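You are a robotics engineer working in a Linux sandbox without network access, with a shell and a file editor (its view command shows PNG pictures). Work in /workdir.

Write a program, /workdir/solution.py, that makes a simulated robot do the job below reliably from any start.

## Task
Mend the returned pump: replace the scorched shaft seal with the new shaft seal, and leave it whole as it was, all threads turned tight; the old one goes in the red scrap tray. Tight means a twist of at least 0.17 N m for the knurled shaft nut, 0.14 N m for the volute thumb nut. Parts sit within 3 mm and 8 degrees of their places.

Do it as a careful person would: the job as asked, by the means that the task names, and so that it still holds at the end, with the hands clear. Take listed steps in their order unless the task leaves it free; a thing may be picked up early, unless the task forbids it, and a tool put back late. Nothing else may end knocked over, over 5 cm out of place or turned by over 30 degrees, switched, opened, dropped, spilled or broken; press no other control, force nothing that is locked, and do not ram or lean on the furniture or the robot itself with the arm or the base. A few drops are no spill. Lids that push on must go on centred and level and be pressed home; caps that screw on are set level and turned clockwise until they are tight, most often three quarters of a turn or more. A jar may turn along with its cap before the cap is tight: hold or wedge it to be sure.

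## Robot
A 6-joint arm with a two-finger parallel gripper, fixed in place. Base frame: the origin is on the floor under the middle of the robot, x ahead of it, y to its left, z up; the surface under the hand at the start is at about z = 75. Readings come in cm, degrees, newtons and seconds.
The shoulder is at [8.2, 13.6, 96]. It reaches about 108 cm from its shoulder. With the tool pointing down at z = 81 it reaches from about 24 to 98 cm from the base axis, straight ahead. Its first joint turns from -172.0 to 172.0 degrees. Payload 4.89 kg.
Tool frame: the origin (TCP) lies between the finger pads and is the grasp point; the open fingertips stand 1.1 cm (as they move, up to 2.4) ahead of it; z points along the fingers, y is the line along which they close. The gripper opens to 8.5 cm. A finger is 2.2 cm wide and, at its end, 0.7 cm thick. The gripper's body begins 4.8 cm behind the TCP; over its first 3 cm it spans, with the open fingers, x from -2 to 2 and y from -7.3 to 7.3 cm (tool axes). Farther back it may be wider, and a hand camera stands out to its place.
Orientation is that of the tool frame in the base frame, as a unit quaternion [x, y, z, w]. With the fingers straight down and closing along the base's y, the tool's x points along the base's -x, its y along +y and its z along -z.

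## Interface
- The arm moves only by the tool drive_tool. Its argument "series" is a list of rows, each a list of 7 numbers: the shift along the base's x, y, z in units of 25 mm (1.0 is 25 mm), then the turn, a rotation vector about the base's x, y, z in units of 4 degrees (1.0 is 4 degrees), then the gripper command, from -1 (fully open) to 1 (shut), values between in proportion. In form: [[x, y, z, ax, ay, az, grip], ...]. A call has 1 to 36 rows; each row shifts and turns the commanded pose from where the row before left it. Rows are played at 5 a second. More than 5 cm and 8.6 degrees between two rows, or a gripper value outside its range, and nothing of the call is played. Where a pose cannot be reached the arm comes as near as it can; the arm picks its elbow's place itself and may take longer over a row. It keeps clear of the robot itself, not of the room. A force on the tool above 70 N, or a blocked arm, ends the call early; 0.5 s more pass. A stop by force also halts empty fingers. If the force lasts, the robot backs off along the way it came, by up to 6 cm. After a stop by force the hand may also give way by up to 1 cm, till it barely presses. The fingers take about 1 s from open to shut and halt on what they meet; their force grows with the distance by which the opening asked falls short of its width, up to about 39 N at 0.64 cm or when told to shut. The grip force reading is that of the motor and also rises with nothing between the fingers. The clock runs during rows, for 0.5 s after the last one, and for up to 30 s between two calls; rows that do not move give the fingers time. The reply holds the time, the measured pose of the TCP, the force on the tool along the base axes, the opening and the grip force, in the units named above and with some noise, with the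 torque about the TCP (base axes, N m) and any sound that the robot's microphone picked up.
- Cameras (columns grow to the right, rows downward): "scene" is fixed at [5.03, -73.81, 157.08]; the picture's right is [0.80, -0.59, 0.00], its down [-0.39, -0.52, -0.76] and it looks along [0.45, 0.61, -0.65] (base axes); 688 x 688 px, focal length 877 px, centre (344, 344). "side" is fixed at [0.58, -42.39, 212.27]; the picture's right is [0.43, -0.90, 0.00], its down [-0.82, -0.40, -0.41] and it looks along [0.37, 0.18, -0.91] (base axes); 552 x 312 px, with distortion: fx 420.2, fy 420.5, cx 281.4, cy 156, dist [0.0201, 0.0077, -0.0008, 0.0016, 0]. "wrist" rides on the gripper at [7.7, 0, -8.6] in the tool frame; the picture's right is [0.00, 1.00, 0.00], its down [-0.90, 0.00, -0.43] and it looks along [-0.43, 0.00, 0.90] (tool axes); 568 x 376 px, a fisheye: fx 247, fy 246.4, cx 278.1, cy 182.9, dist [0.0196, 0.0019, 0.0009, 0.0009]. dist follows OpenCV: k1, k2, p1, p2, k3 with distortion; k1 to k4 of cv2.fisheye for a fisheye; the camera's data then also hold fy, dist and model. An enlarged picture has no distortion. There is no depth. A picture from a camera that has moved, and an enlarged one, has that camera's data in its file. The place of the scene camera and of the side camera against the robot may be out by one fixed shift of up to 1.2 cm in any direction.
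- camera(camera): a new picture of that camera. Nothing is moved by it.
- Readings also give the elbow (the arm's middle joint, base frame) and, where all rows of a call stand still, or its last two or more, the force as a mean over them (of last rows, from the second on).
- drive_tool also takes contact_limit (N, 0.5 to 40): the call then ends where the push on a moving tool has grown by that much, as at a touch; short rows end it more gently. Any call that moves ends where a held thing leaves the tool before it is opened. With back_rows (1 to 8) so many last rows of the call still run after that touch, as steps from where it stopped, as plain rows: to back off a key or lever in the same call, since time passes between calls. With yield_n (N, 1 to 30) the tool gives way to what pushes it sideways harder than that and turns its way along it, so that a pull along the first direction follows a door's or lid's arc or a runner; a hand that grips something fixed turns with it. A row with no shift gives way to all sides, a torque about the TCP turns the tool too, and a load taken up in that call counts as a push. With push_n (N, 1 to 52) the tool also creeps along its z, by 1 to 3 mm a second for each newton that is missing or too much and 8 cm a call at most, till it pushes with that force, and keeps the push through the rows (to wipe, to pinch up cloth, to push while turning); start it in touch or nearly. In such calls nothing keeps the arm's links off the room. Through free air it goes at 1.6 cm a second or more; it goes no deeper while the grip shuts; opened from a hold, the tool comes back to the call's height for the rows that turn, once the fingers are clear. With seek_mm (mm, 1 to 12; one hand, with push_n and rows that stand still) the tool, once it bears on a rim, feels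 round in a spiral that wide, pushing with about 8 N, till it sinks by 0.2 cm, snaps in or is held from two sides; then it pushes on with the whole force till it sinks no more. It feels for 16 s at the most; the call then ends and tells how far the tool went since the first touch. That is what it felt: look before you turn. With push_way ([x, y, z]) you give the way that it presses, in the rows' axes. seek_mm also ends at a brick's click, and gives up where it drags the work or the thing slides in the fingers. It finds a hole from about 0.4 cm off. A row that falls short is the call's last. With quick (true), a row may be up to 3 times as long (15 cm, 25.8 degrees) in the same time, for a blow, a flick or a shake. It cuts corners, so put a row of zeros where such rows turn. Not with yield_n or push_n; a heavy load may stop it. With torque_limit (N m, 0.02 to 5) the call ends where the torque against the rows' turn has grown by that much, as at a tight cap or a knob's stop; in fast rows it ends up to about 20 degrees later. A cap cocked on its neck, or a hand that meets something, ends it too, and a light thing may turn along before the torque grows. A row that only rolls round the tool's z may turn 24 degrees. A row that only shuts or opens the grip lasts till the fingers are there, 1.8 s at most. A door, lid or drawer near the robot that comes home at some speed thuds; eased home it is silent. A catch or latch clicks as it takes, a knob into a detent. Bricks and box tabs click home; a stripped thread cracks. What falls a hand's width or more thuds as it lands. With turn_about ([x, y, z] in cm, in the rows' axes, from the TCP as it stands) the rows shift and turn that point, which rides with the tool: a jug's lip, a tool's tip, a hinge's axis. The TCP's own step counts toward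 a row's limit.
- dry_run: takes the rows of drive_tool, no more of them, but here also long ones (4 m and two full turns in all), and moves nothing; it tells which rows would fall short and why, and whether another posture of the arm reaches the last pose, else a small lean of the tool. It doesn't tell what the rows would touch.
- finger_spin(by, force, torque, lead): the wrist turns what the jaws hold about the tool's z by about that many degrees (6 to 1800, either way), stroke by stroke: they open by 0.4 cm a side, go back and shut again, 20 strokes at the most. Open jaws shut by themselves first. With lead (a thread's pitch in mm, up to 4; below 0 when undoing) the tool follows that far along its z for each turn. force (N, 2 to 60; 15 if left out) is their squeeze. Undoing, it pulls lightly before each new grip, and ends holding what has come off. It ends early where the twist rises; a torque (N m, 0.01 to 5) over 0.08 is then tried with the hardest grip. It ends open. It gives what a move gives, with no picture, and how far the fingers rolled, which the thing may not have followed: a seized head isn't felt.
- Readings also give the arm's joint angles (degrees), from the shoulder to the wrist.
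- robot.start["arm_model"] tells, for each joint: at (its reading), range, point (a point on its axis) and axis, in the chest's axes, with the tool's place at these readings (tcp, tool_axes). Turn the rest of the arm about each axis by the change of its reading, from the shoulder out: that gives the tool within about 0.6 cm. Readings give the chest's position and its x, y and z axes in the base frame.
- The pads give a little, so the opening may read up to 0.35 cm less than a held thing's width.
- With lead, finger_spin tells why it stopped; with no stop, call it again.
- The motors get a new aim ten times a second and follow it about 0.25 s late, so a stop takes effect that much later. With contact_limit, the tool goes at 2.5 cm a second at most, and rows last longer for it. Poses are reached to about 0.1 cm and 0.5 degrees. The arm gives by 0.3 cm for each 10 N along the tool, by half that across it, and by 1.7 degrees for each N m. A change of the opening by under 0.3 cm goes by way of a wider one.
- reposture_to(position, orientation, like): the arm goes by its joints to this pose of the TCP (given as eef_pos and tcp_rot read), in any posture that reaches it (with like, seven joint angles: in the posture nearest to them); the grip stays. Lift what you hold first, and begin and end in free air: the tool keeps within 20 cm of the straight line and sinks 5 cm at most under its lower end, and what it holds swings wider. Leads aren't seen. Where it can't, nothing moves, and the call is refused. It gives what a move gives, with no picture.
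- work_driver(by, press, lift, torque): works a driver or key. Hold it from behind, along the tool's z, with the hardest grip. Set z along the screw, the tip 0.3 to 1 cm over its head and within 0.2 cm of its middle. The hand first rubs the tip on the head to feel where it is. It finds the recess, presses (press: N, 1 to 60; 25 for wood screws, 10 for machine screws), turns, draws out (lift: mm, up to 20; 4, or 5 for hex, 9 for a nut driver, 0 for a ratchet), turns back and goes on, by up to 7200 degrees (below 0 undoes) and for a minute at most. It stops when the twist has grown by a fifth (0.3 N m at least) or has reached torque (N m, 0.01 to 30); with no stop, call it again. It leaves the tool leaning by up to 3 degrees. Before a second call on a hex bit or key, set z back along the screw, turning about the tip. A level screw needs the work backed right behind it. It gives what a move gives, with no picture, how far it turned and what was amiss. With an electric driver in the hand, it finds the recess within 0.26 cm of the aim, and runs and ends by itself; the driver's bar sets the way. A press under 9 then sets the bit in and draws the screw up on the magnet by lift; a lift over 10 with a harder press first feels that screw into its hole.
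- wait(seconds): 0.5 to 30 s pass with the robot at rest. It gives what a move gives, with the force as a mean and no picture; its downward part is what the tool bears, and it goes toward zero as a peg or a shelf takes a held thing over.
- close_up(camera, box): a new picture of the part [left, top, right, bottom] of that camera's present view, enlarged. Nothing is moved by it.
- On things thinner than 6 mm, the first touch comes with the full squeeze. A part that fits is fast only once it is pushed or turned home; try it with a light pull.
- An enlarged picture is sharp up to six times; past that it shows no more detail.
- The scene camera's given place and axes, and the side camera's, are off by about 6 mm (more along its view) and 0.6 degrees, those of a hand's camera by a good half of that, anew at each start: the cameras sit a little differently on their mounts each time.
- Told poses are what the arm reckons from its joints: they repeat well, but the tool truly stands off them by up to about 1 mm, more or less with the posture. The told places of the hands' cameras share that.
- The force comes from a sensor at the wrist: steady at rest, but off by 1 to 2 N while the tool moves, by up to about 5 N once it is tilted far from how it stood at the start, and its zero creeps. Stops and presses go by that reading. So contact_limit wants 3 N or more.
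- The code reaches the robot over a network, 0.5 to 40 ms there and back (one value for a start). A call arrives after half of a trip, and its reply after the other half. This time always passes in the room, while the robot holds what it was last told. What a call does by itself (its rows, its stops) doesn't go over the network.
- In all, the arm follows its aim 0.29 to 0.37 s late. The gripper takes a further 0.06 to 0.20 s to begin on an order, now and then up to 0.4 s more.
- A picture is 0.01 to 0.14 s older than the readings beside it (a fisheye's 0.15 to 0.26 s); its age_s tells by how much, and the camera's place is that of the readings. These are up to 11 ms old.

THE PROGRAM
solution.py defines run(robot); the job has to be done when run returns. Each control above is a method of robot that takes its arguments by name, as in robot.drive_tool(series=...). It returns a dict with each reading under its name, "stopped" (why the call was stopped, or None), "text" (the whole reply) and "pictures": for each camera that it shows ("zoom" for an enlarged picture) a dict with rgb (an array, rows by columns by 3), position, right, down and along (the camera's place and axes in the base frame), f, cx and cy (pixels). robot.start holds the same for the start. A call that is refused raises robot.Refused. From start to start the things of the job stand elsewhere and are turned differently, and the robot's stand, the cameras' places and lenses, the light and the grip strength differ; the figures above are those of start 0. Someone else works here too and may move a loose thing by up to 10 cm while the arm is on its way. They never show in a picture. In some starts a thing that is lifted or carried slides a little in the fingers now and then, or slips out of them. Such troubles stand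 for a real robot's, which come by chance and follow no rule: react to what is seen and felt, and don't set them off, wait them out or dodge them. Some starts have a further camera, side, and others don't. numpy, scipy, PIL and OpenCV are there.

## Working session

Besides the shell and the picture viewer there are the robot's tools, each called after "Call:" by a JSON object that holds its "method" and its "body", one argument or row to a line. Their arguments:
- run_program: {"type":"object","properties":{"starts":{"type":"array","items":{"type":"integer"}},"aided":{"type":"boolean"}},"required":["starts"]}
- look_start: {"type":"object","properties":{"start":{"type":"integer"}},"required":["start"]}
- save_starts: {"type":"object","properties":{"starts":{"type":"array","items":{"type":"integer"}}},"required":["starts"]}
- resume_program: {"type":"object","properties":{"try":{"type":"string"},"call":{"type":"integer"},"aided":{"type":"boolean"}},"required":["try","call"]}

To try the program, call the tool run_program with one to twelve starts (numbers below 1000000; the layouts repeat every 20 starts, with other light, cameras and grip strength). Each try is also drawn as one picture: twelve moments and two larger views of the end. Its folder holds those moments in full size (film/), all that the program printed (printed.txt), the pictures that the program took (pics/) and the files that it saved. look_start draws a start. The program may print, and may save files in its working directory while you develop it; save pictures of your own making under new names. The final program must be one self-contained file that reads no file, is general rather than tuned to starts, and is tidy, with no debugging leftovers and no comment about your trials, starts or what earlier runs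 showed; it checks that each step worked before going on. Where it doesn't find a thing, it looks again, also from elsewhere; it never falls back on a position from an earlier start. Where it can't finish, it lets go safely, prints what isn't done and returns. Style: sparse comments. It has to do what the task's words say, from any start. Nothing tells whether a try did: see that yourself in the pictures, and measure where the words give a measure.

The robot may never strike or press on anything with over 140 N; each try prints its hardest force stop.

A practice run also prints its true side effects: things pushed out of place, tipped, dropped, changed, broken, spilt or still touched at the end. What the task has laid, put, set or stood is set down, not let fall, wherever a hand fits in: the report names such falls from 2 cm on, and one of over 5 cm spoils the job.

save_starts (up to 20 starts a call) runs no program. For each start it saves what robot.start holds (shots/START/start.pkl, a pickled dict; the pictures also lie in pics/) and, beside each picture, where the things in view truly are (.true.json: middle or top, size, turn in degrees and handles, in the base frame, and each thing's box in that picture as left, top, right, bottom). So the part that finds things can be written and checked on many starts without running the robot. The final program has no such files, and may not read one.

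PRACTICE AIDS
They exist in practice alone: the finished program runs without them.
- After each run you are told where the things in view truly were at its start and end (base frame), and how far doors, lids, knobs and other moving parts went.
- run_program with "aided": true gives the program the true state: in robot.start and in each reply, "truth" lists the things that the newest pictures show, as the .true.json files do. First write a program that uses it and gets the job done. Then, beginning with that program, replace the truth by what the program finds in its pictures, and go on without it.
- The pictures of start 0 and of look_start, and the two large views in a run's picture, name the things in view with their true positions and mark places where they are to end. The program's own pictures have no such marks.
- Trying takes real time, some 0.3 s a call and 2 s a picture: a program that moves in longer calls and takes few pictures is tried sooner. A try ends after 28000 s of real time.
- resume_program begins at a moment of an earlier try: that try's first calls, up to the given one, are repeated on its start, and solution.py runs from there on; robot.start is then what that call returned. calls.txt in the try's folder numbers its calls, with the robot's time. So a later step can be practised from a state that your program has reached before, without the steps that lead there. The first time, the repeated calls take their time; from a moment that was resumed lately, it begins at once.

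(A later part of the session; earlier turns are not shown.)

```bash
cd /workdir && ls && wc -l p?.py && cat mk.sh && cat p0.py && cat p1.py
```

```text
__pycache__
aided.py
bak
clean.py
dev
devlib.py
e1.py
e2.py
e3.py
e4.py
e5.py
e6.py
e7.py
geo.py
lg.sh
m0.png
m1.png
mk.sh
mont.py
mv.sh
p0.py
p1.py
p2.py
p3.py
p4.py
pics
rec.sh
runs
shots
solution.py
start0
t.png
tile.py
vis.py
vis2.py
vw.py
   99 p0.py
  420 p1.py
  267 p2.py
  355 p3.py
  388 p4.py
 1529 total
#!/bin/bash
cd /workdir; cat p0.py p1.py p2.py p3.py p4.py > clean.py; cat clean.py "$@" > solution.py; python3 -m py_compile solution.py && wc -l solution.py
"""Replaces the shaft seal of a pump. Lengths are in cm, angles in degrees."""
import itertools
from collections import Counter
from dataclasses import dataclass, field, replace
from functools import cached_property, lru_cache

import cv2
import numpy as np
from scipy.optimize import least_squares
from scipy.spatial.transform import Rotation

UP = np.array([0.0, 0.0, 1.0])
BENCH = 75.0  # first guess of its height
STUD = 5.4  # from the shaft to either stud
PUMP_TOP = 22.2
STROKE = 165  # wrist roll used, either way
SWIVEL = 105  # beyond this the first joint brings the arm up to the robot's body
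SPAN = 79  # nearly the full stretch of upper arm and forearm
PLAY = 1.2  # how much wider than a part the jaws open


def fingertip(opening):
    """How far the fingertips stand ahead of the TCP."""
    return 2.42 - 0.0245 * (opening - 1.1) ** 2


@dataclass(frozen=True)
class Tube:
    """A length of tube along a part's z or, if level, along its x."""
    radius: float
    bore: float
    top: float
    foot: float
    offset: tuple = (0, 0, 0)
    level: bool = False

    @property
    def axes(self):
        return np.roll(np.eye(3), 2 * self.level, 1)

    @cached_property
    def points(self):
        levels = np.linspace(self.foot, self.top, int((self.top - self.foot) / 0.9) + 2)
        return self.offset + (levels[:, None, None] * UP + self.radius * circle(18)).reshape(-1, 3) @ self.axes.T


@dataclass(eq=False)
class Kind:
    tubes: list
    bands: list  # places to grip, the usual one first: level, width, depth on the pads
    seat: float  # its top above the bench when fitted
    lift: float  # from its seat to clear of its post
    rights: float  # lean from which it drops upright by itself
    bulk: tuple = ()  # further tubes that have no edges to be seen
    golden: bool = False
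    pitch: float = 0.0
    tight: float = 0.0

    def __post_init__(self):
        level, self.width, depth = self.bands[0]
        self.over = fingertip(self.width) - depth + level
        self.opening = self.width + PLAY
        self.height = -min(tube.foot for tube in self.tubes if not tube.level)
        self.size = max(tube.radius + abs(tube.offset[1]) for tube in self.tubes)
        self.standoff = 3.4 + 0.8 * self.size
        self.solids = [*self.tubes, *self.bulk]

    @cached_property
    def points(self):
        return np.vstack([tube.points for tube in self.solids])


SEAL = dict(tubes=[Tube(1.25, 0.61, 0, -0.42), Tube(1.29, 0.61, -1.2, -1.8)],
            bands=[(-0.9, 2.6, 0.62)], seat=17.8, lift=5.6, rights=20)
OLD_SEAL, NEW_SEAL = Kind(**SEAL, golden=True), Kind(**SEAL)
IMPELLER = Kind(tubes=[Tube(0.92, 0.595, 0, -1.63), Tube(2.79, 0.595, -1.63, -1.8)],
                bands=[(-0.28, 1.9, 0.27), (-1.6, 5.6, 0.95)], seat=19.6, lift=3.8, rights=75,
                bulk=[Tube(2.7, 0, -0.6, -1.6)], golden=True)
SHAFT_NUT = Kind(tubes=[Tube(1.12, 0.435, 0, -1.22), Tube(0.84, 0.435, -1.22, -1.7)],
                 bands=[(-0.6, 2.4, 0.58)], seat=21.3, lift=2.0, rights=15, pitch=0.125, tight=0.17)
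THUMB_NUT = Kind(tubes=[Tube(1.06, 0.335, 0, -1.2), Tube(0.69, 0.335, -1.2, -1.7)],
                 bands=[(-0.6, 2.2, 0.59)], seat=21.7, lift=2.3, rights=15, golden=True, pitch=0.1, tight=0.14)
OUTLET = Tube(1.35, 0, -5.15, -5.83, (0, 0, -4.27), level=True)
VOLUTE = Kind(tubes=[Tube(2.04, 0, 0, -2.25), Tube(3.52, 0, -2.25, -2.6), Tube(3.52, 3.22, -2.6, -6.2),
                     *(Tube(0.98, 0.38, -2.2, -2.7, (0, side, 0)) for side in (STUD, -STUD)),
                     Tube(1.18, 0, -3.4, -5.15, OUTLET.offset, level=True), OUTLET],
              bands=[(-1.1, 4.4, 0.55), (-0.7, 4.4, 0.9), (-4.3, 7.05, 1.0), (-5.4, 7.05, 1.0)],
              seat=PUMP_TOP, lift=6.3, rights=36,
              bulk=[Tube(0.7, 0, -2.2, -2.7, (0, side, 0)) for side in (4, -4)])
VOLUTE_RESTS = [(180, 0), (145, 180), (90, 0)] + [  # lean, and turn about its own axis, when tumbled
    (tilt, spin * side) for tilt, spin in ((134, 144), (123, 28), (90, 28), (61, 124)) for side in (1, -1)]


class Stuck(Exception):
    pass


class Dropped(Exception):
    pass


def unit(v):
    return v / np.linalg.norm(v, axis=-1, keepdims=True)


def turn(vector):
    return Rotation.from_rotvec(vector, degrees=True).as_matrix()


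def heading(degrees):
    return np.array([np.cos(np.radians(degrees)), np.sin(np.radians(degrees)), 0.0])


def circle(count):
    angles = np.arange(count) * 2 * np.pi / count
    return np.column_stack([np.cos(angles), np.sin(angles), 0 * angles])


def lattice(low, high, spacing):
    """Points on the faces of a box."""
    spans = [np.linspace(a, b, int(np.ceil((b - a) / spacing)) + 1) for a, b in zip(low, high)]
    points = np.array(list(itertools.product(*spans)))
    return points[((points == low) | (points == high)).any(1)]


def lean(axes):
    """The angle of the z axis from straight up."""
    return np.degrees(np.arccos(np.clip(axes[2, 2], -1, 1)))


def bearing(v):
    return np.degrees(np.arctan2(v[1], v[0]))


def wrap(degrees):
    return (degrees + 180) % 360 - 180


def at_height(point, z):
    return np.array([point[0], point[1], z])


def apart(a, b):
    return np.linalg.norm((a - b)[..., :2], axis=-1)


class View:
    """A picture and the place of its camera, corrected by a shift and a turn."""

    def __init__(self, picture, correction=np.zeros(6)):
        self.picture = picture
        self.rgb = np.ascontiguousarray(picture["rgb"])
        told = np.array([picture[k] for k in ("right", "down", "along")], float).T
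        self.eye = picture["position"] + told @ correction[:3]
        self.axes = told @ turn(correction[3:])

    def project(self, points):
        p = self.picture
        x, y, z = np.moveaxis((points - self.eye) @ self.axes, -1, 0)
        r = np.hypot(x, y) + 1e-9
        angle = np.arctan2(r, z)
        if p.get("model") == "fisheye":
            radius = angle * np.polyval([*p["dist"][::-1], 1], angle ** 2)
            radius = np.where(angle < 1.1, radius, 99)
        else:
            radius = np.tan(np.minimum(angle, 1.4))
            if "dist" in p:
                radius = radius * np.polyval([*p["dist"][1::-1], 1], radius ** 2)
        return np.stack([p["f"] * radius * x / r + p["cx"],
                         p.get("fy", p["f"]) * radius * y / r + p["cy"]], -1)

    def shows(self, points):
        pixel = self.project(points)
        return np.all((pixel > 1) & (pixel < np.array(self.rgb.shape[1::-1]) - 2), -1)


class Plan:
    """A view redrawn to scale on a level plane: columns along x, rows along y."""

    def __init__(self, view, centre, half, step):
        self.view, self.step, self.z = view, step, centre[2]
        ticks = np.arange(2 * round(half / step) + 1) * step
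        self.corner = centre[:2] - ticks[-1] / 2
        x, y = np.meshgrid(self.corner[0] + ticks, self.corner[1] + ticks)
        self.points = np.stack([x, y, np.full_like(x, self.z)], -1)
        self.seen = view.shows(self.points)
        shrink = step * view.picture["f"] / np.linalg.norm(centre - view.eye)
        source = cv2.GaussianBlur(view.rgb, (0, 0), max(0.45 * shrink, 0.3))
        self.rgb = cv2.remap(source, view.project(self.points).astype(np.float32), None,
                             cv2.INTER_LINEAR, borderMode=cv2.BORDER_REPLICATE)

    def pixel(self, points):
        ray = points - self.view.eye
        flat = self.view.eye[:2] + ray[..., :2] * (self.z - self.view.eye[2]) / ray[..., 2:]
        return (flat - self.corner) / self.step

    def covered(self, *bodies):
        """The pixels hidden by convex bodies, each given by its points."""
        mask = np.zeros(self.seen.shape, np.uint8)
        for points in bodies:
            cv2.fillConvexPoly(mask, cv2.convexHull(np.rint(self.pixel(points)).astype(np.int32)), 1)
        return mask > 0

    @cached_property
    def grain(self):
        """Edge direction at each pixel as a doubled angle, of length 0 to 1."""
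        smooth = cv2.GaussianBlur(self.rgb.astype(np.float32), (0, 0), 1.0)
        gx, gy = (cv2.Sobel(smooth, -1, *d, scale=1 / 8) for d in ((1, 0), (0, 1)))
        power = (gx * gx + gy * gy).sum(-1) + 40
        field = ((gx + 1j * gy) ** 2).sum(-1) / power
        return field * self.seen


@dataclass
class Pose:
    """The middle of a part's top face, and its axes as columns."""
    origin: np.ndarray
    axes: np.ndarray
    fit: float = 0.0  # share of the outline found in a picture
    support: float = 0.0  # grows with the length of outline found, falls with that missed

    def carry(self, local):
        return self.origin + local @ self.axes.T

    def compose(self, local):
        return Pose(self.carry(local.origin), self.axes @ local.axes)

    def relative_to(self, frame):
        return Pose((self.origin - frame.origin) @ frame.axes, frame.axes.T @ self.axes, self.fit)

    def moved(self, change):
        return Pose(self.origin + change[:3], turn(change[3:]) @ self.axes)


def upright(origin, yaw=0.0):
    return Pose(np.array(origin, float), turn(yaw * UP))


def outline(tubes, pose, eye):
    """Visible edge points of a set of tubes, and their tangents, in the part's frame."""
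    eye = (eye - pose.origin) @ pose.axes
    rims = Counter(Tube(r, 0, z, z, tube.offset, tube.level) for tube in tubes
                   for r in (tube.radius, tube.bore) for z in (tube.top, tube.foot) if r)
    ring = circle(40)
    edges = [(rim, rim.top * UP + rim.radius * ring, np.cross(UP, ring)) for rim, count in rims.items() if count == 1]
    for tube in tubes:
        toward = (eye - tube.offset) @ tube.axes
        spread = np.degrees(np.arccos(min(tube.radius / np.hypot(*toward[:2]), 1)))
        levels = np.arange(tube.foot + 0.08, tube.top, 0.16)[:, None] * UP
        edges += [(tube, tube.radius * heading(bearing(toward) + side) + levels, 0 * levels + UP)
                  for side in (-spread, spread) if spread]
    points = np.vstack([tube.offset + local @ tube.axes.T for tube, local, _ in edges])
    tangents = np.vstack([local @ tube.axes.T for tube, _, local in edges])
    rays = points[:, None] + unit(eye - points)[:, None] * np.geomspace(0.04, 9, 30)[:, None]
    hidden = np.zeros(len(points), bool)
    for tube in tubes:
        x, y, z = np.moveaxis((rays - tube.offset) @ tube.axes, -1, 0)
        r = np.sqrt(x * x + y * y)
        hidden |= ((r < tube.radius - 0.005) & (r > tube.bore + 0.005) & (z < tube.top) & (z > tube.foot)).any(1)
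    return points[~hidden], tangents[~hidden]


def drawn(plan, pose, points, tangents):
    pixels = plan.pixel(pose.carry(points))
    along = unit(plan.pixel(pose.carry(points + 0.01 * tangents)) - pixels)
    return pixels, along[:, ::-1] * [-1, 1]


def match(plan, tubes, guesses, reach):
    """Slides each guess over the plan and returns them all at their best places, best first."""
    span = int(reach / plan.step)
    field = np.pad(plan.grain, span + 1)
    found = []
    for guess in guesses:
        pixels, normals = drawn(plan, guess, *outline(tubes, guess, plan.view.eye))
        score = np.zeros((2 * span + 1, 2 * span + 1), np.float32)
        for (u, v), (nx, ny) in zip(np.rint(pixels).astype(int) + 1, normals):
            if 0 <= min(u, v) and max(u, v) <= len(plan.rgb):
                patch = field[v:v + 2 * span + 1, u:u + 2 * span + 1]
                score += patch.real * (nx * nx - ny * ny) + patch.imag * 2 * nx * ny
        v, u = np.unravel_index(score.argmax(), score.shape)
        shift = np.array([u - span, v - span, 0]) * plan.step
        found.append(Pose(guess.origin + shift, guess.axes, score.max() / len(pixels)))
    return sorted(found, key=lambda pose: -pose.fit)


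def refine(plan, tubes, start, slack):
    """Pulls the outline onto the edges; slack is how far each of six pose values may stray."""
    image = cv2.GaussianBlur(plan.rgb.astype(np.float32), (0, 0), 0.8)
    offsets = np.arange(-12, 12.1, 0.5)
    slack, change = np.array(slack, float), np.zeros(6)
    for width in (4.0, 2.5, 1.6, 1.2):
        pose = start.moved(change * slack)
        points, tangents = outline(tubes, pose, plan.view.eye)
        pixels, normals = drawn(plan, pose, points, tangents)
        probes = (pixels[:, None] + normals[:, None] * offsets[:, None]).astype(np.float32)
        slope = np.linalg.norm(np.gradient(cv2.remap(image, probes, None, cv2.INTER_LINEAR), axis=1), axis=2)
        peaks = slope * (slope >= np.roll(slope, 1, 1)) * (slope >= np.roll(slope, -1, 1))
        best = np.clip((peaks / (1 + (offsets / width) ** 2) ** 2).argmax(1), 1, len(offsets) - 2)
        a, b, c = (slope[np.arange(len(best)), best + k] for k in (-1, 0, 1))
        gap = offsets[best] + np.clip(0.25 * (c - a) / (2 * b - a - c + 1e-6), -0.25, 0.25)
        edges, weight = pixels + normals * gap[:, None], b / (b + 6)

        def misfit(values):
            moved = plan.pixel(start.moved(values * slack).carry(points))
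            return np.r_[weight * ((moved - edges) * normals).sum(1), 0.3 * values]

        change = least_squares(misfit, change, loss="cauchy", f_scale=0.25 * width, max_nfev=12).x
    pose = start.moved(change * slack)
    pixels, normals = drawn(plan, pose, points, tangents)
    field = plan.grain
    u, v = np.clip(np.rint(pixels).astype(int), 0, len(field) - 1).T
    agree = (field[v, u] * (normals[:, 0] - 1j * normals[:, 1]) ** 2).real
    close = np.abs(((pixels - edges) * normals).sum(1)) < 2
    pose.fit = float(np.mean(close * np.clip(agree, 0, 1)))
    pose.support = (pose.fit - 0.25) * np.sqrt(len(points))
    return pose


def channels(plan, blur=0.8):
    red, green, blue = np.moveaxis(cv2.GaussianBlur(plan.rgb.astype(np.float32), (0, 0), blur), -1, 0)
    return red, green, blue, (red - blue) / (red + blue + 20)


def golden(plan):
    red, green, _, warmth = channels(plan)
    return (warmth > 0.16) & (green > 0.62 * red)


def around(image, pixel, half):
    return float(cv2.getRectSubPix(image, (2 * half + 1,) * 2, tuple(map(float, pixel))).mean())


def bare_bench(plan):
    warmth = channels(plan)[3]
    bluish = warmth[plan.seen & (warmth < -0.2)]
    return plan.seen & (warmth < (0.42 * np.median(bluish) if bluish.size else -1))


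def dark(plan):
    return (plan.rgb.min(-1) < 95) & ~bare_bench(plan)


def bench_area(plan):
    """The bench and all that stands on it."""
    bare = cv2.erode(bare_bench(plan).astype(np.uint8), np.ones((7, 7), np.uint8))
    _, labels, stats, _ = cv2.connectedComponentsWithStats(bare)
    wide = (bare > 0) & (stats[labels, cv2.CC_STAT_AREA] * plan.step ** 2 > 40)
    return plan.covered(plan.points[wide]) if wide.any() else wide


def blobs(plan, mask, least, most):
    """Middles of the mask's patches that have an area between the bounds."""
    _, _, stats, middles = cv2.connectedComponentsWithStats((mask & plan.seen).astype(np.uint8))
    areas = stats[1:, cv2.CC_STAT_AREA] * plan.step ** 2
    return [at_height(plan.corner + m * plan.step, plan.z)
            for m, area in zip(middles[1:], areas) if least < area < most]


def largest_patch(plan, mask, least):
    contours, _ = cv2.findContours((mask & plan.seen).astype(np.uint8), cv2.RETR_EXTERNAL,
                                   cv2.CHAIN_APPROX_SIMPLE)
    contour = max(contours, key=cv2.contourArea, default=None)
    if contour is None or cv2.contourArea(contour) * plan.step ** 2 < least:
        return None
    return (plan.corner + contour * plan.step).astype(np.float32)


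def resting(kind, floor, axes):
    """The pose with these axes in which the part touches the floor, its middle over the given point."""
    return Pose(at_height(floor + kind.height / 2 * axes[:, 2], floor[2] - (kind.points @ axes[2]).min()), axes)


def tipped(yaw, tilt, spin=0):
    return Rotation.from_euler("ZYZ", [yaw, tilt, spin], degrees=True).as_matrix()


def close_plan(view, kind, point, reach, coarse=1):
    step = 0.02 if kind.size < 2 else 0.03 if kind.size < 4 else 0.05
    return Plan(view, point, kind.size + reach + 1.5, coarse * step)


def settled_poses(plan, kind, floor, reach):
    """The best poses in which the part stands on an end or, if small, lies on its side."""
    ways = [(yaw, 0) for yaw in range(0, 360, 4)] if kind is VOLUTE else [(0, 0), (0, 180)]
    if kind.size < 2:
        ways += [(yaw, 90) for yaw in range(0, 360, 10)]
    guesses = match(plan, kind.tubes, [resting(kind, floor, tipped(*way)) for way in ways], reach)
    guesses = guesses[:3] + [guess for guess in guesses[3:] if lean(guess.axes) % 180 < 1 and kind is not VOLUTE]
    return [refine(plan, kind.tubes, guess, [0.3, 0.3, 0, 0, 0, 3 * (kind is VOLUTE or lean(guess.axes) % 180 > 1)])
            for guess in guesses]


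def leans(step):
    return [(yaw, tilt) for tilt in range(0, 181, step)
            for yaw in np.linspace(0, 360, int(360 / step * np.sin(np.radians(tilt))) + 1, endpoint=False)]


def volute_shapes(plan, floor, reach):
    """The poses in which the volute best covers what is dark, with its outlet on yellow."""
    span = int(reach / plan.step)
    shade, yellow = (np.pad(image.astype(np.float32), span)
                     for image in (plan.seen * (2 * dark(plan) - 1), 4 * golden(plan)))

    def placed(axes):
        guess = resting(VOLUTE, floor, axes)
        bodies = [guess.carry(tube.points) for tube in VOLUTE.tubes]
        score = sum(cv2.matchTemplate(image, plan.covered(*shape).astype(np.float32), cv2.TM_CCORR)
                    for image, shape in ((shade, bodies), (yellow, bodies[-1:])))
        v, u = np.unravel_index(score.argmax(), score.shape)
        return Pose(guess.origin + np.array([u - span, v - span, 0]) * plan.step, axes, score.max())

    found = [placed(tipped(*way, spin)) for way in leans(20) for spin in range(0, 360, 20)]
    found = sorted(found, key=lambda pose: -pose.fit)[:12]
    for step in (8, 4):
        turns = [turn(vector) for vector in itertools.product((-step, 0, step), repeat=3)]
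        found = [max((placed(change @ pose.axes) for change in turns), key=lambda p: p.fit) for pose in found]
    return found


def tumbled_poses(plan, kind, floor, reach):
    """The best poses at any lean."""
    rough, coarse = (close_plan(plan.view, kind, at_height(floor, plan.z), reach, c) for c in (2.4, 6))
    ways = [(yaw, *rest) for rest in VOLUTE_RESTS for yaw in range(0, 360, 6)] if kind is VOLUTE else leans(15)
    guesses = match(rough, kind.tubes, [resting(kind, floor, tipped(*way)) for way in ways], reach)[:10]
    guesses += volute_shapes(coarse, floor, reach) if kind is VOLUTE else []
    free = [0.3, 0.3, 0.1 * kind.size, 4, 4, 4]
    poses = [pose for guess in guesses if coloured_like(rough, kind, pose := refine(rough, kind.tubes, guess, free))]
    return [refine(plan, kind.tubes, pose, free) for pose in sorted(poses, key=lambda pose: -pose.support)[:3]]


def coloured_like(plan, kind, pose):
    mask = plan.covered(*(pose.carry(tube.points) for tube in kind.solids))
    if not mask.any():
        return False
    return dark(plan)[mask].mean() > 0.5 if kind is VOLUTE else (golden(plan)[mask].mean() > 0.15) == kind.golden


def likely_poses(view, kind, floor, reach, doubt=0.7):
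    """The poses of a loose part near a point of the floor, whose height is in some doubt; likeliest first."""
    plan = close_plan(view, kind, floor + 0.7 * kind.height * UP, reach)
    poses = [p for p in settled_poses(plan, kind, floor, reach) if p.fit > 0.36 and coloured_like(plan, kind, p)]
    if all(pose.fit < 0.5 for pose in poses):
        poses += [replace(pose, support=pose.support - 0.5) for pose in tumbled_poses(plan, kind, floor, reach)
                  if pose.fit > 0.4 and abs(pose.carry(kind.points)[:, 2].min() - floor[2]) < doubt]
    return sorted(poses, key=lambda pose: -pose.support)


def triangulate(kind, pose, view, other):
    """The pose, moved along its line of sight to where another view shows it best."""
    plan, sight = close_plan(other, kind, pose.origin, 1.5), unit(pose.origin - view.eye)
    guesses = [Pose(pose.origin + depth * sight, pose.axes) for depth in np.arange(-2, 2, 0.08)]
    found = refine(plan, kind.tubes, match(plan, kind.tubes, guesses, 0.08)[0], [0.05, 0.05, 0.05, 2, 2, 2])
    found.fit *= coloured_like(plan, kind, found)
    found.support += pose.support
    return found


def spot_pumps(view, centre, half):
    """Poses at which two brass nuts flank a dark cap with a yellow outlet, likeliest first."""
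    plan = Plan(view, centre, half, 0.2)
    green = channels(plan)[1]
    spots = blobs(plan, golden(plan), 1.2, 16)
    found = []
    for a, b in itertools.permutations(spots, 2):
        if abs(apart(a, b) - 2 * STUD) < 1.3:
            pose = upright((a + b) / 2, bearing(a - b) - 90)
            cap, outlet = plan.pixel(pose.carry(np.array([[0, 0, 0.8], [-5.9, 0, -3.0]])))
            miss = min(np.linalg.norm(plan.pixel(s) - outlet) for s in spots) * plan.step
            shine = [around(green, pixel, 4) / 255 for pixel in (outlet, cap, plan.pixel(a), plan.pixel(b))]
            pose.fit = 1 - (miss + abs(apart(a, b) - 2 * STUD)) / 3 + shine[0] - shine[1] - max(shine[2:])
            found.append(pose)
    return sorted((p for p in found if p.fit > -0.1), key=lambda pose: -pose.fit)


def spot_tray(view, centre):
    plan = Plan(view, centre + 3 * UP, 45, 0.2)
    red, green, blue, warmth = channels(plan)
    patch = largest_patch(plan, (warmth > 0.25) & (green < 0.55 * red), 60)
    if patch is None:
        return None
    middle, size, angle = cv2.minAreaRect(patch)
    if np.abs(np.sort(size) - [10.7, 13.7]).max() > 2.2:
        return None
    return upright(at_height(middle, centre[2]), angle + (90 if size[1] > size[0] else 0))


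def spot_leaflet(view, centre, back):
    """The middle of the leaflet's foot, with x pointing behind it."""
    plan = Plan(view, centre, 60, 0.25)
    bench = bare_bench(plan)
    beyond = (plan.points - centre) @ back > -8
    pale = plan.rgb.min(-1) > max(100, 0.65 * np.percentile(plan.rgb.min(-1)[plan.seen], 98))
    patch = largest_patch(plan, pale & beyond & ~bench, 250)
    if patch is None:
        return None
    corners = cv2.approxPolyDP(cv2.convexHull(patch), 1.0, True)[:, 0]
    feet = [(a, b) for a, b in zip(corners, np.roll(corners, -1, 0))
            if abs(unit(b - a) @ back[:2]) < 0.6 and apart(a, b) > 20]
    if not feet:
        return None
    a, b = sorted(min(feet, key=lambda ends: sum(ends) @ back[:2]),
                  key=lambda end: end @ np.cross(UP, back)[:2])
    return upright(at_height((a + b) / 2, centre[2]), bearing(b - a) - 90) if apart(a, b) > 36 else None


def calibrate(sightings, nuts, doubt):
    """The camera correction and the two nut tops that explain the sightings; doubt is that of their height."""
    def places(values):
        return [nut + [*values[6 + 2 * k:8 + 2 * k], values[10]] for k, nut in enumerate(nuts)]

    def misfit(values):
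        tops = places(values)
        errors = [(View(picture, values[:6]).project(tops[k]) - pixel) * 900 / picture["f"]
                  for picture, k, pixel in sightings]
        return np.r_[np.concatenate(errors), (apart(*tops) - 2 * STUD) / 0.01, values[:6] / 0.3, values[10] / doubt]

    values = least_squares(misfit, np.zeros(11), loss="soft_l1", f_scale=2).x
    return values[:6], places(values)
```

```bash
cd /workdir && cat p2.py
```

```text
def tool(yaw, tilt=0.0):
    """Tool axes with the camera toward yaw; a positive tilt leans the hand away from that side."""
    return turn(yaw * UP) @ np.diag([1.0, -1.0, -1.0]) @ turn([0, tilt, 0])


def opened(width):
    return max(1 - 2 * width / 8.5, -1.0)


class Arm:
    def __init__(self, robot):
        self.robot = robot
        self.grip = -1.0
        self.held_width = None
        self.correction = np.zeros(6)
        self.read(robot.start)
        model = robot.start["arm_model"]
        points, axes = np.array(model["point"]), np.array(model["axis"])
        self.shoulder = points[0] + robot.start["chest position"]
        self.sidestep = (points[6] - points[0]) @ axes[1]
        self.neck = (model["tcp"] - points[5]) @ axes[6]
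        self.lens = robot.start["pictures"]["wrist"]
        first = View(self.lens)
        self.mount = Pose(first.eye, first.axes).relative_to(self.pose)

    def read(self, reply):
        self.reply = reply
        self.position = np.array(reply["eef_pos"], float)
        self.axes = Rotation.from_quat(reply["tcp_rot"]).as_matrix()
        self.pose = Pose(self.position, self.axes)
        self.roll = reply["joint angles"][6]

    def wrist(self, position, pointing):
        """The wrist's middle, its way to the forearm's side, and the tool's x at zero roll."""
        middle = position - self.neck * pointing
        swing = np.arcsin(min(self.sidestep / apart(middle, self.shoulder), 1))
        side = heading(bearing(middle - self.shoulder) - np.degrees(swing) - 90)
        return middle, side, unit(np.cross(pointing, side))

    def roll_at(self, position, axes):
        zero = self.wrist(position, axes[:, 2])[2] @ axes
        return -bearing(zero)

    def stretch(self, position, axes):
        """From the shoulder to the far end of the forearm."""
        middle, side, back = self.wrist(position, axes[:, 2])
        return middle + 10 * back + self.sidestep * side - self.shoulder

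    def reaches(self, position, axes):
        stretch, side = self.stretch(position, axes), self.wrist(position, axes[:, 2])[1]
        off_stand = stretch[2] > -7 or np.hypot(*stretch[:2]) > 32
        return (22 < np.linalg.norm(stretch) < SPAN and off_stand and abs(wrap(bearing(side) + 90)) < SWIVEL
                and abs(self.roll_at(position, axes)) < STROKE + 3)

    def within_reach(self, position, axes):
        """The position, drawn toward the shoulder as far as the arm needs."""
        nearer = [position + step * heading(bearing(self.shoulder - position)) for step in range(30)]
        return next((p for p in nearer if np.linalg.norm(self.stretch(p, axes)) < SPAN), position)

    def links(self, position, axes):
        """Points along the middle of the wrist and the forearm."""
        middle, side, back = self.wrist(position, axes[:, 2])
        wrist = [middle + a * back + b * side for a, b in ((-3, 0), (3, 0), (10, -3), (10, 5), (10, self.sidestep))]
        half = (self.shoulder - wrist[-1]) / 2
        forearm = half + unit(np.cross(half, side)) * np.sqrt(max(41 ** 2 - half @ half, 0))
        return np.array(wrist + [wrist[-1] + share * forearm for share in (0.15, 0.3, 0.45)])

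    def between(self, start, end, count):
        """Poses along a straight line that keep the wrist within its roll range."""
        first, last = self.roll_at(*start), self.roll_at(*end)
        for t in np.linspace(0, 1, count + 1):
            position = start[0] + t * (end[0] - start[0])
            z = unit(start[1][:, 2] * (1 - t) + end[1][:, 2] * t)
            x = turn(z * (first + t * (last - first))) @ self.wrist(position, z)[2]
            yield position, np.column_stack([x, np.cross(z, x), z])

    def drive(self, rows, **options):
        """Plays the rows and tells whether they were stopped."""
        for first in range(0, len(rows), 36):
            series = [[float(value) for value in row] for row in rows[first:first + 36]]
            self.grip = series[-1][6]
            self.read(self.robot.drive_tool(series=series, **options))
            if self.held_width and self.reply["grip_width"] < self.held_width - 0.8:
                raise Dropped
            if self.reply["stopped"]:
                return True
        return False

    def still(self, grip=None, count=1):
        return [[0] * 6 + [self.grip if grip is None else grip]] * count

    def rolling(self, degrees, grip, step=23.9):
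        """Rows that turn the upright tool, anticlockwise from above."""
        count = int(abs(degrees) / step) + 1
        return [[0, 0, 0, 0, 0, degrees / count / 4, grip]] * count

    def swing_clear(self):
        """Turns the whole arm about its first joint, away from the robot's body."""
        swivel = self.reply["joint angles"][0]
        excess = swivel - np.clip(swivel, 5 - SWIVEL, SWIVEL - 5)
        if excess:
            self.drive(self.rolling(-excess, self.grip, 2.5), turn_about=(self.shoulder - self.position).tolist())

    def follow(self, poses, step=4.0, rest=0, **options):
        rows, start = [], (self.position, self.axes)
        for end in poses:
            for count in itertools.count(int(np.linalg.norm(end[0] - start[0]) / step) + 1):
                way = list(self.between(start, end, count))
                spins = Rotation.from_matrix([b[1] @ a[1].T for a, b in zip(way, way[1:])])
                if spins.magnitude().max() < np.radians(8.3):
                    break
            shift = (end[0] - start[0]) / count / 2.5
            if rows and shift @ rows[-1][:3] < 0.55 * np.linalg.norm(shift) * np.linalg.norm(rows[-1][:3]) - 0.01:
                rows += self.still()
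            rows += [[*shift, *(spin / 4), self.grip] for spin in spins.as_rotvec(degrees=True)]
            start = end
        return self.drive(rows + self.still(count=rest), **options)

    def move(self, position, axes=None, **options):
        return self.follow([(position, self.axes if axes is None else axes)], **options)

    def settle(self, position, axes):
        for _ in range(3):
            if apart(self.position, position) < 0.05:
                return
            self.move(self.position + 0.7 * (position - self.position), axes)

    def feel(self, position, limit=5, step=0.3):
        """Moves until something is touched; a touch counts once it is felt twice."""
        while self.move(position, step=step, contact_limit=limit):
            touch = self.position
            if "blocked" in self.reply["stopped"]:
                return True
            if self.move(position, step=0.1, contact_limit=3) and np.linalg.norm(self.position - touch) < 0.3:
                return True
        return False

    def open(self, width):
        self.held_width = None
        self.drive(self.still(opened(width)))

    def view(self, picture):
        """A picture of the hand's camera, placed by the TCP reading to which all moves refer."""
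        lever = View(picture).axes @ (self.mount.origin @ self.mount.axes)
        return View(dict(picture, position=self.position + lever), self.correction)

    def camera(self):
        return self.view(self.robot.camera(camera="wrist")["pictures"]["wrist"])

    def zoom(self, point, radius):
        right, down, along = (self.axes @ self.mount.axes).T
        view = self.view(dict(self.lens, right=right, down=down, along=along))
        size = np.array(view.rgb.shape[1::-1])
        half = int(np.clip(1.1 * self.lens["f"] * np.arctan(radius / np.linalg.norm(point - view.eye)),
                           47, size[1] // 2))
        u, v = np.clip(view.project(point), half, size - half).astype(int).tolist()
        reply = self.robot.close_up(camera="wrist", box=[u - half, v - half, u + half, v + half])
        return self.view(reply["pictures"]["zoom"])


@dataclass
class Block:
    """An obstacle: a box about a pose, grown sideways by a radius."""
    pose: Pose
    half: tuple
    radius: float = 0.0

    def distance(self, points):
        beyond = np.abs((points - self.pose.origin) @ self.pose.axes) - self.half
        flat = np.linalg.norm(np.maximum(beyond[..., :2], 0), axis=-1) + np.minimum(beyond[..., :2].max(-1), 0)
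        both = np.stack([flat - self.radius, beyond[..., 2]], -1)
        return np.linalg.norm(np.maximum(both, 0), axis=-1) + np.minimum(both.max(-1), 0)

    def top(self):
        return self.pose.origin[2] + np.abs(self.pose.axes[2]) @ np.add(self.half, (self.radius, self.radius, 0))

    def shadow(self, plan):
        """The part of a plan that the block hides."""
        corners = np.array(list(itertools.product((-1, 1), repeat=3))) * self.half
        points = self.pose.carry((corners[:, None] + (self.radius + 0.5) * circle(12)).reshape(-1, 3))
        points[:, 2] = np.minimum(points[:, 2], plan.view.eye[2] - 2)
        return plan.covered(points)


def block(pose, middle, half, radius=0.0):
    return Block(Pose(pose.carry(np.array(middle, float)), pose.axes), half, radius)


def hand_boxes(narrow, wide):
    """Lowest and highest corners of the hand's +y half, in the tool's frame, over a range of openings."""
    inner, outer, tip = narrow / 2, wide / 2, fingertip(narrow)
    return [((-1.1, inner, tip - 4), (1.1, outer + 0.8, tip)),  # finger
            ((-1.7, 0.7 * inner, -5), (1.7, outer + 3.2, tip - 3.9)),  # knuckle
            ((-2, 0, -10.5), (2, min(outer + 5, 7.3), -4.8)),  # palm and links
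            ((-3.8, 0, -20), (3.8, 3.8, -10.4)),  # flange
            ((3, 0, -12.8), (9.7, 1.5, -8.6)),  # camera
            ((-5.4, 0, -12.3), (-2, 1.7, -8.6))]  # box opposite the camera


@lru_cache
def hand_points(opening):
    points = np.vstack([lattice(low, high, 1.8) for low, high in hand_boxes(opening, opening)])
    return np.vstack([points, points * [1, -1, 1]])


@dataclass
class Grip:
    """A way to take a loose part."""
    tool: Pose  # in the part's frame
    width: float
    gain: int  # 0 only moves the part, 1 turns it toward upright, 2 is fit for work
    release: np.ndarray  # tool axes, up to a yaw, in which to put the part down


def holds(kind, pose, yaw):
    """Cost, tool axes in the part's frame, band, gain and release of each way to hold a part."""
    tipped_by = lean(pose.axes)
    first = 180 if kind is VOLUTE else bearing((UP if 5 < tipped_by < 175 else heading(yaw)) @ pose.axes)
    aims = [aim for aim in (*np.linspace(0, kind.rights, 4), 90) if aim < tipped_by - 10 - aim / 9]
    least, most = (-53, 68) if kind is VOLUTE else (-46, 61)
    for spin, angle in itertools.product(range(-180, 180, 15), np.arange(-180, 180, 7.5)):
        local = tool(first + spin, angle)
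        axes = pose.axes @ local
        slant = 180 - lean(axes)
        for rank, band in enumerate(kind.bands if slant < most and axes[2, 0] > -0.55 else ()):
            cost = slant ** 2 / 60 + 10 * rank + abs(spin) / 20 + 40 * abs(axes[2, 1]) + 60 * max(-axes[2, 0], 0)
            if kind is OLD_SEAL:
                yield cost, local, band, 2 * (slant < 8), axes
            elif rank == angle == 0 and (kind is not VOLUTE or abs(spin) <= 30):
                yield cost, local, band, 2, tool(0)
            else:
                yield cost + 1000, local, band, 0, axes
                for aim in aims:
                    tilt = angle - np.sign(angle) * aim
                    outlet_up = local[0] @ tool(0, tilt)[2] < -0.85
                    if least < tilt < most and (aim < 90 or kind is not VOLUTE or outlet_up):
                        yield cost + 100 + tilt ** 2 / 45 + 2 * aim, local, band, 1, tool(0, tilt)
    if kind.size < 2 and 60 < tipped_by < 120:
        for side, tilt in itertools.product((-90, 90), range(-30, 46, 15)):
            axes = tool(bearing(pose.axes[:, 2]) + side, tilt)
            yield 1000 + abs(tilt), pose.axes.T @ axes, (-kind.height / 2, kind.height, 0.7), 0, axes


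def fouls(kind, place, width):
    """Whether the hand would meet the part on its way in, other than with the pads."""
    points = (kind.points - place.origin) @ place.axes
    points[:, 1] = np.abs(points[:, 1])
    return any(((points > (low[0] - 0.25, low[1], -np.inf)) & (points < np.add(high, (0.25, 0.25, 0)))).all(1).any()
               for low, high in hand_boxes(width + 0.2, width + PLAY))


def grips(kind, pose, floor, yaw, bias=0.0):
    """The grips that keep the hand off the floor as it takes the part and as it puts it down, best first."""
    sideways, deeper = (a.ravel() for a in np.meshgrid(np.linspace(-0.75, 0.75, 11), np.linspace(-0.5, 0.3, 9)))
    for _, local, (level, width, depth), gain, release in sorted(holds(kind, pose, yaw), key=lambda h: h[0]):
        on_pads = np.column_stack([sideways, 0 * sideways, fingertip(width) - depth - deeper])
        before, after = (
            height - on_pads @ axes[2] + (hand_points(width) @ axes[2]).min() for height, axes in
            ((pose.carry(level * UP)[2] - floor, pose.axes @ local),
             (-((kind.points - level * UP) @ local @ release[2]).min(), release)))
        cost = np.hypot(sideways - bias, 2 * deeper) + 6 * np.maximum(0.2 - before, 0) + 4 * np.maximum(0.1 - after, 0)
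        cost[(before < 0.08) | (after < -0.25) | (depth + deeper < 0.2)] = np.inf
        place = Pose(level * UP - local @ on_pads[cost.argmin()], local)
        if cost.min() < np.inf and not fouls(kind, place, width):
            yield Grip(place, width, gain, release)
```

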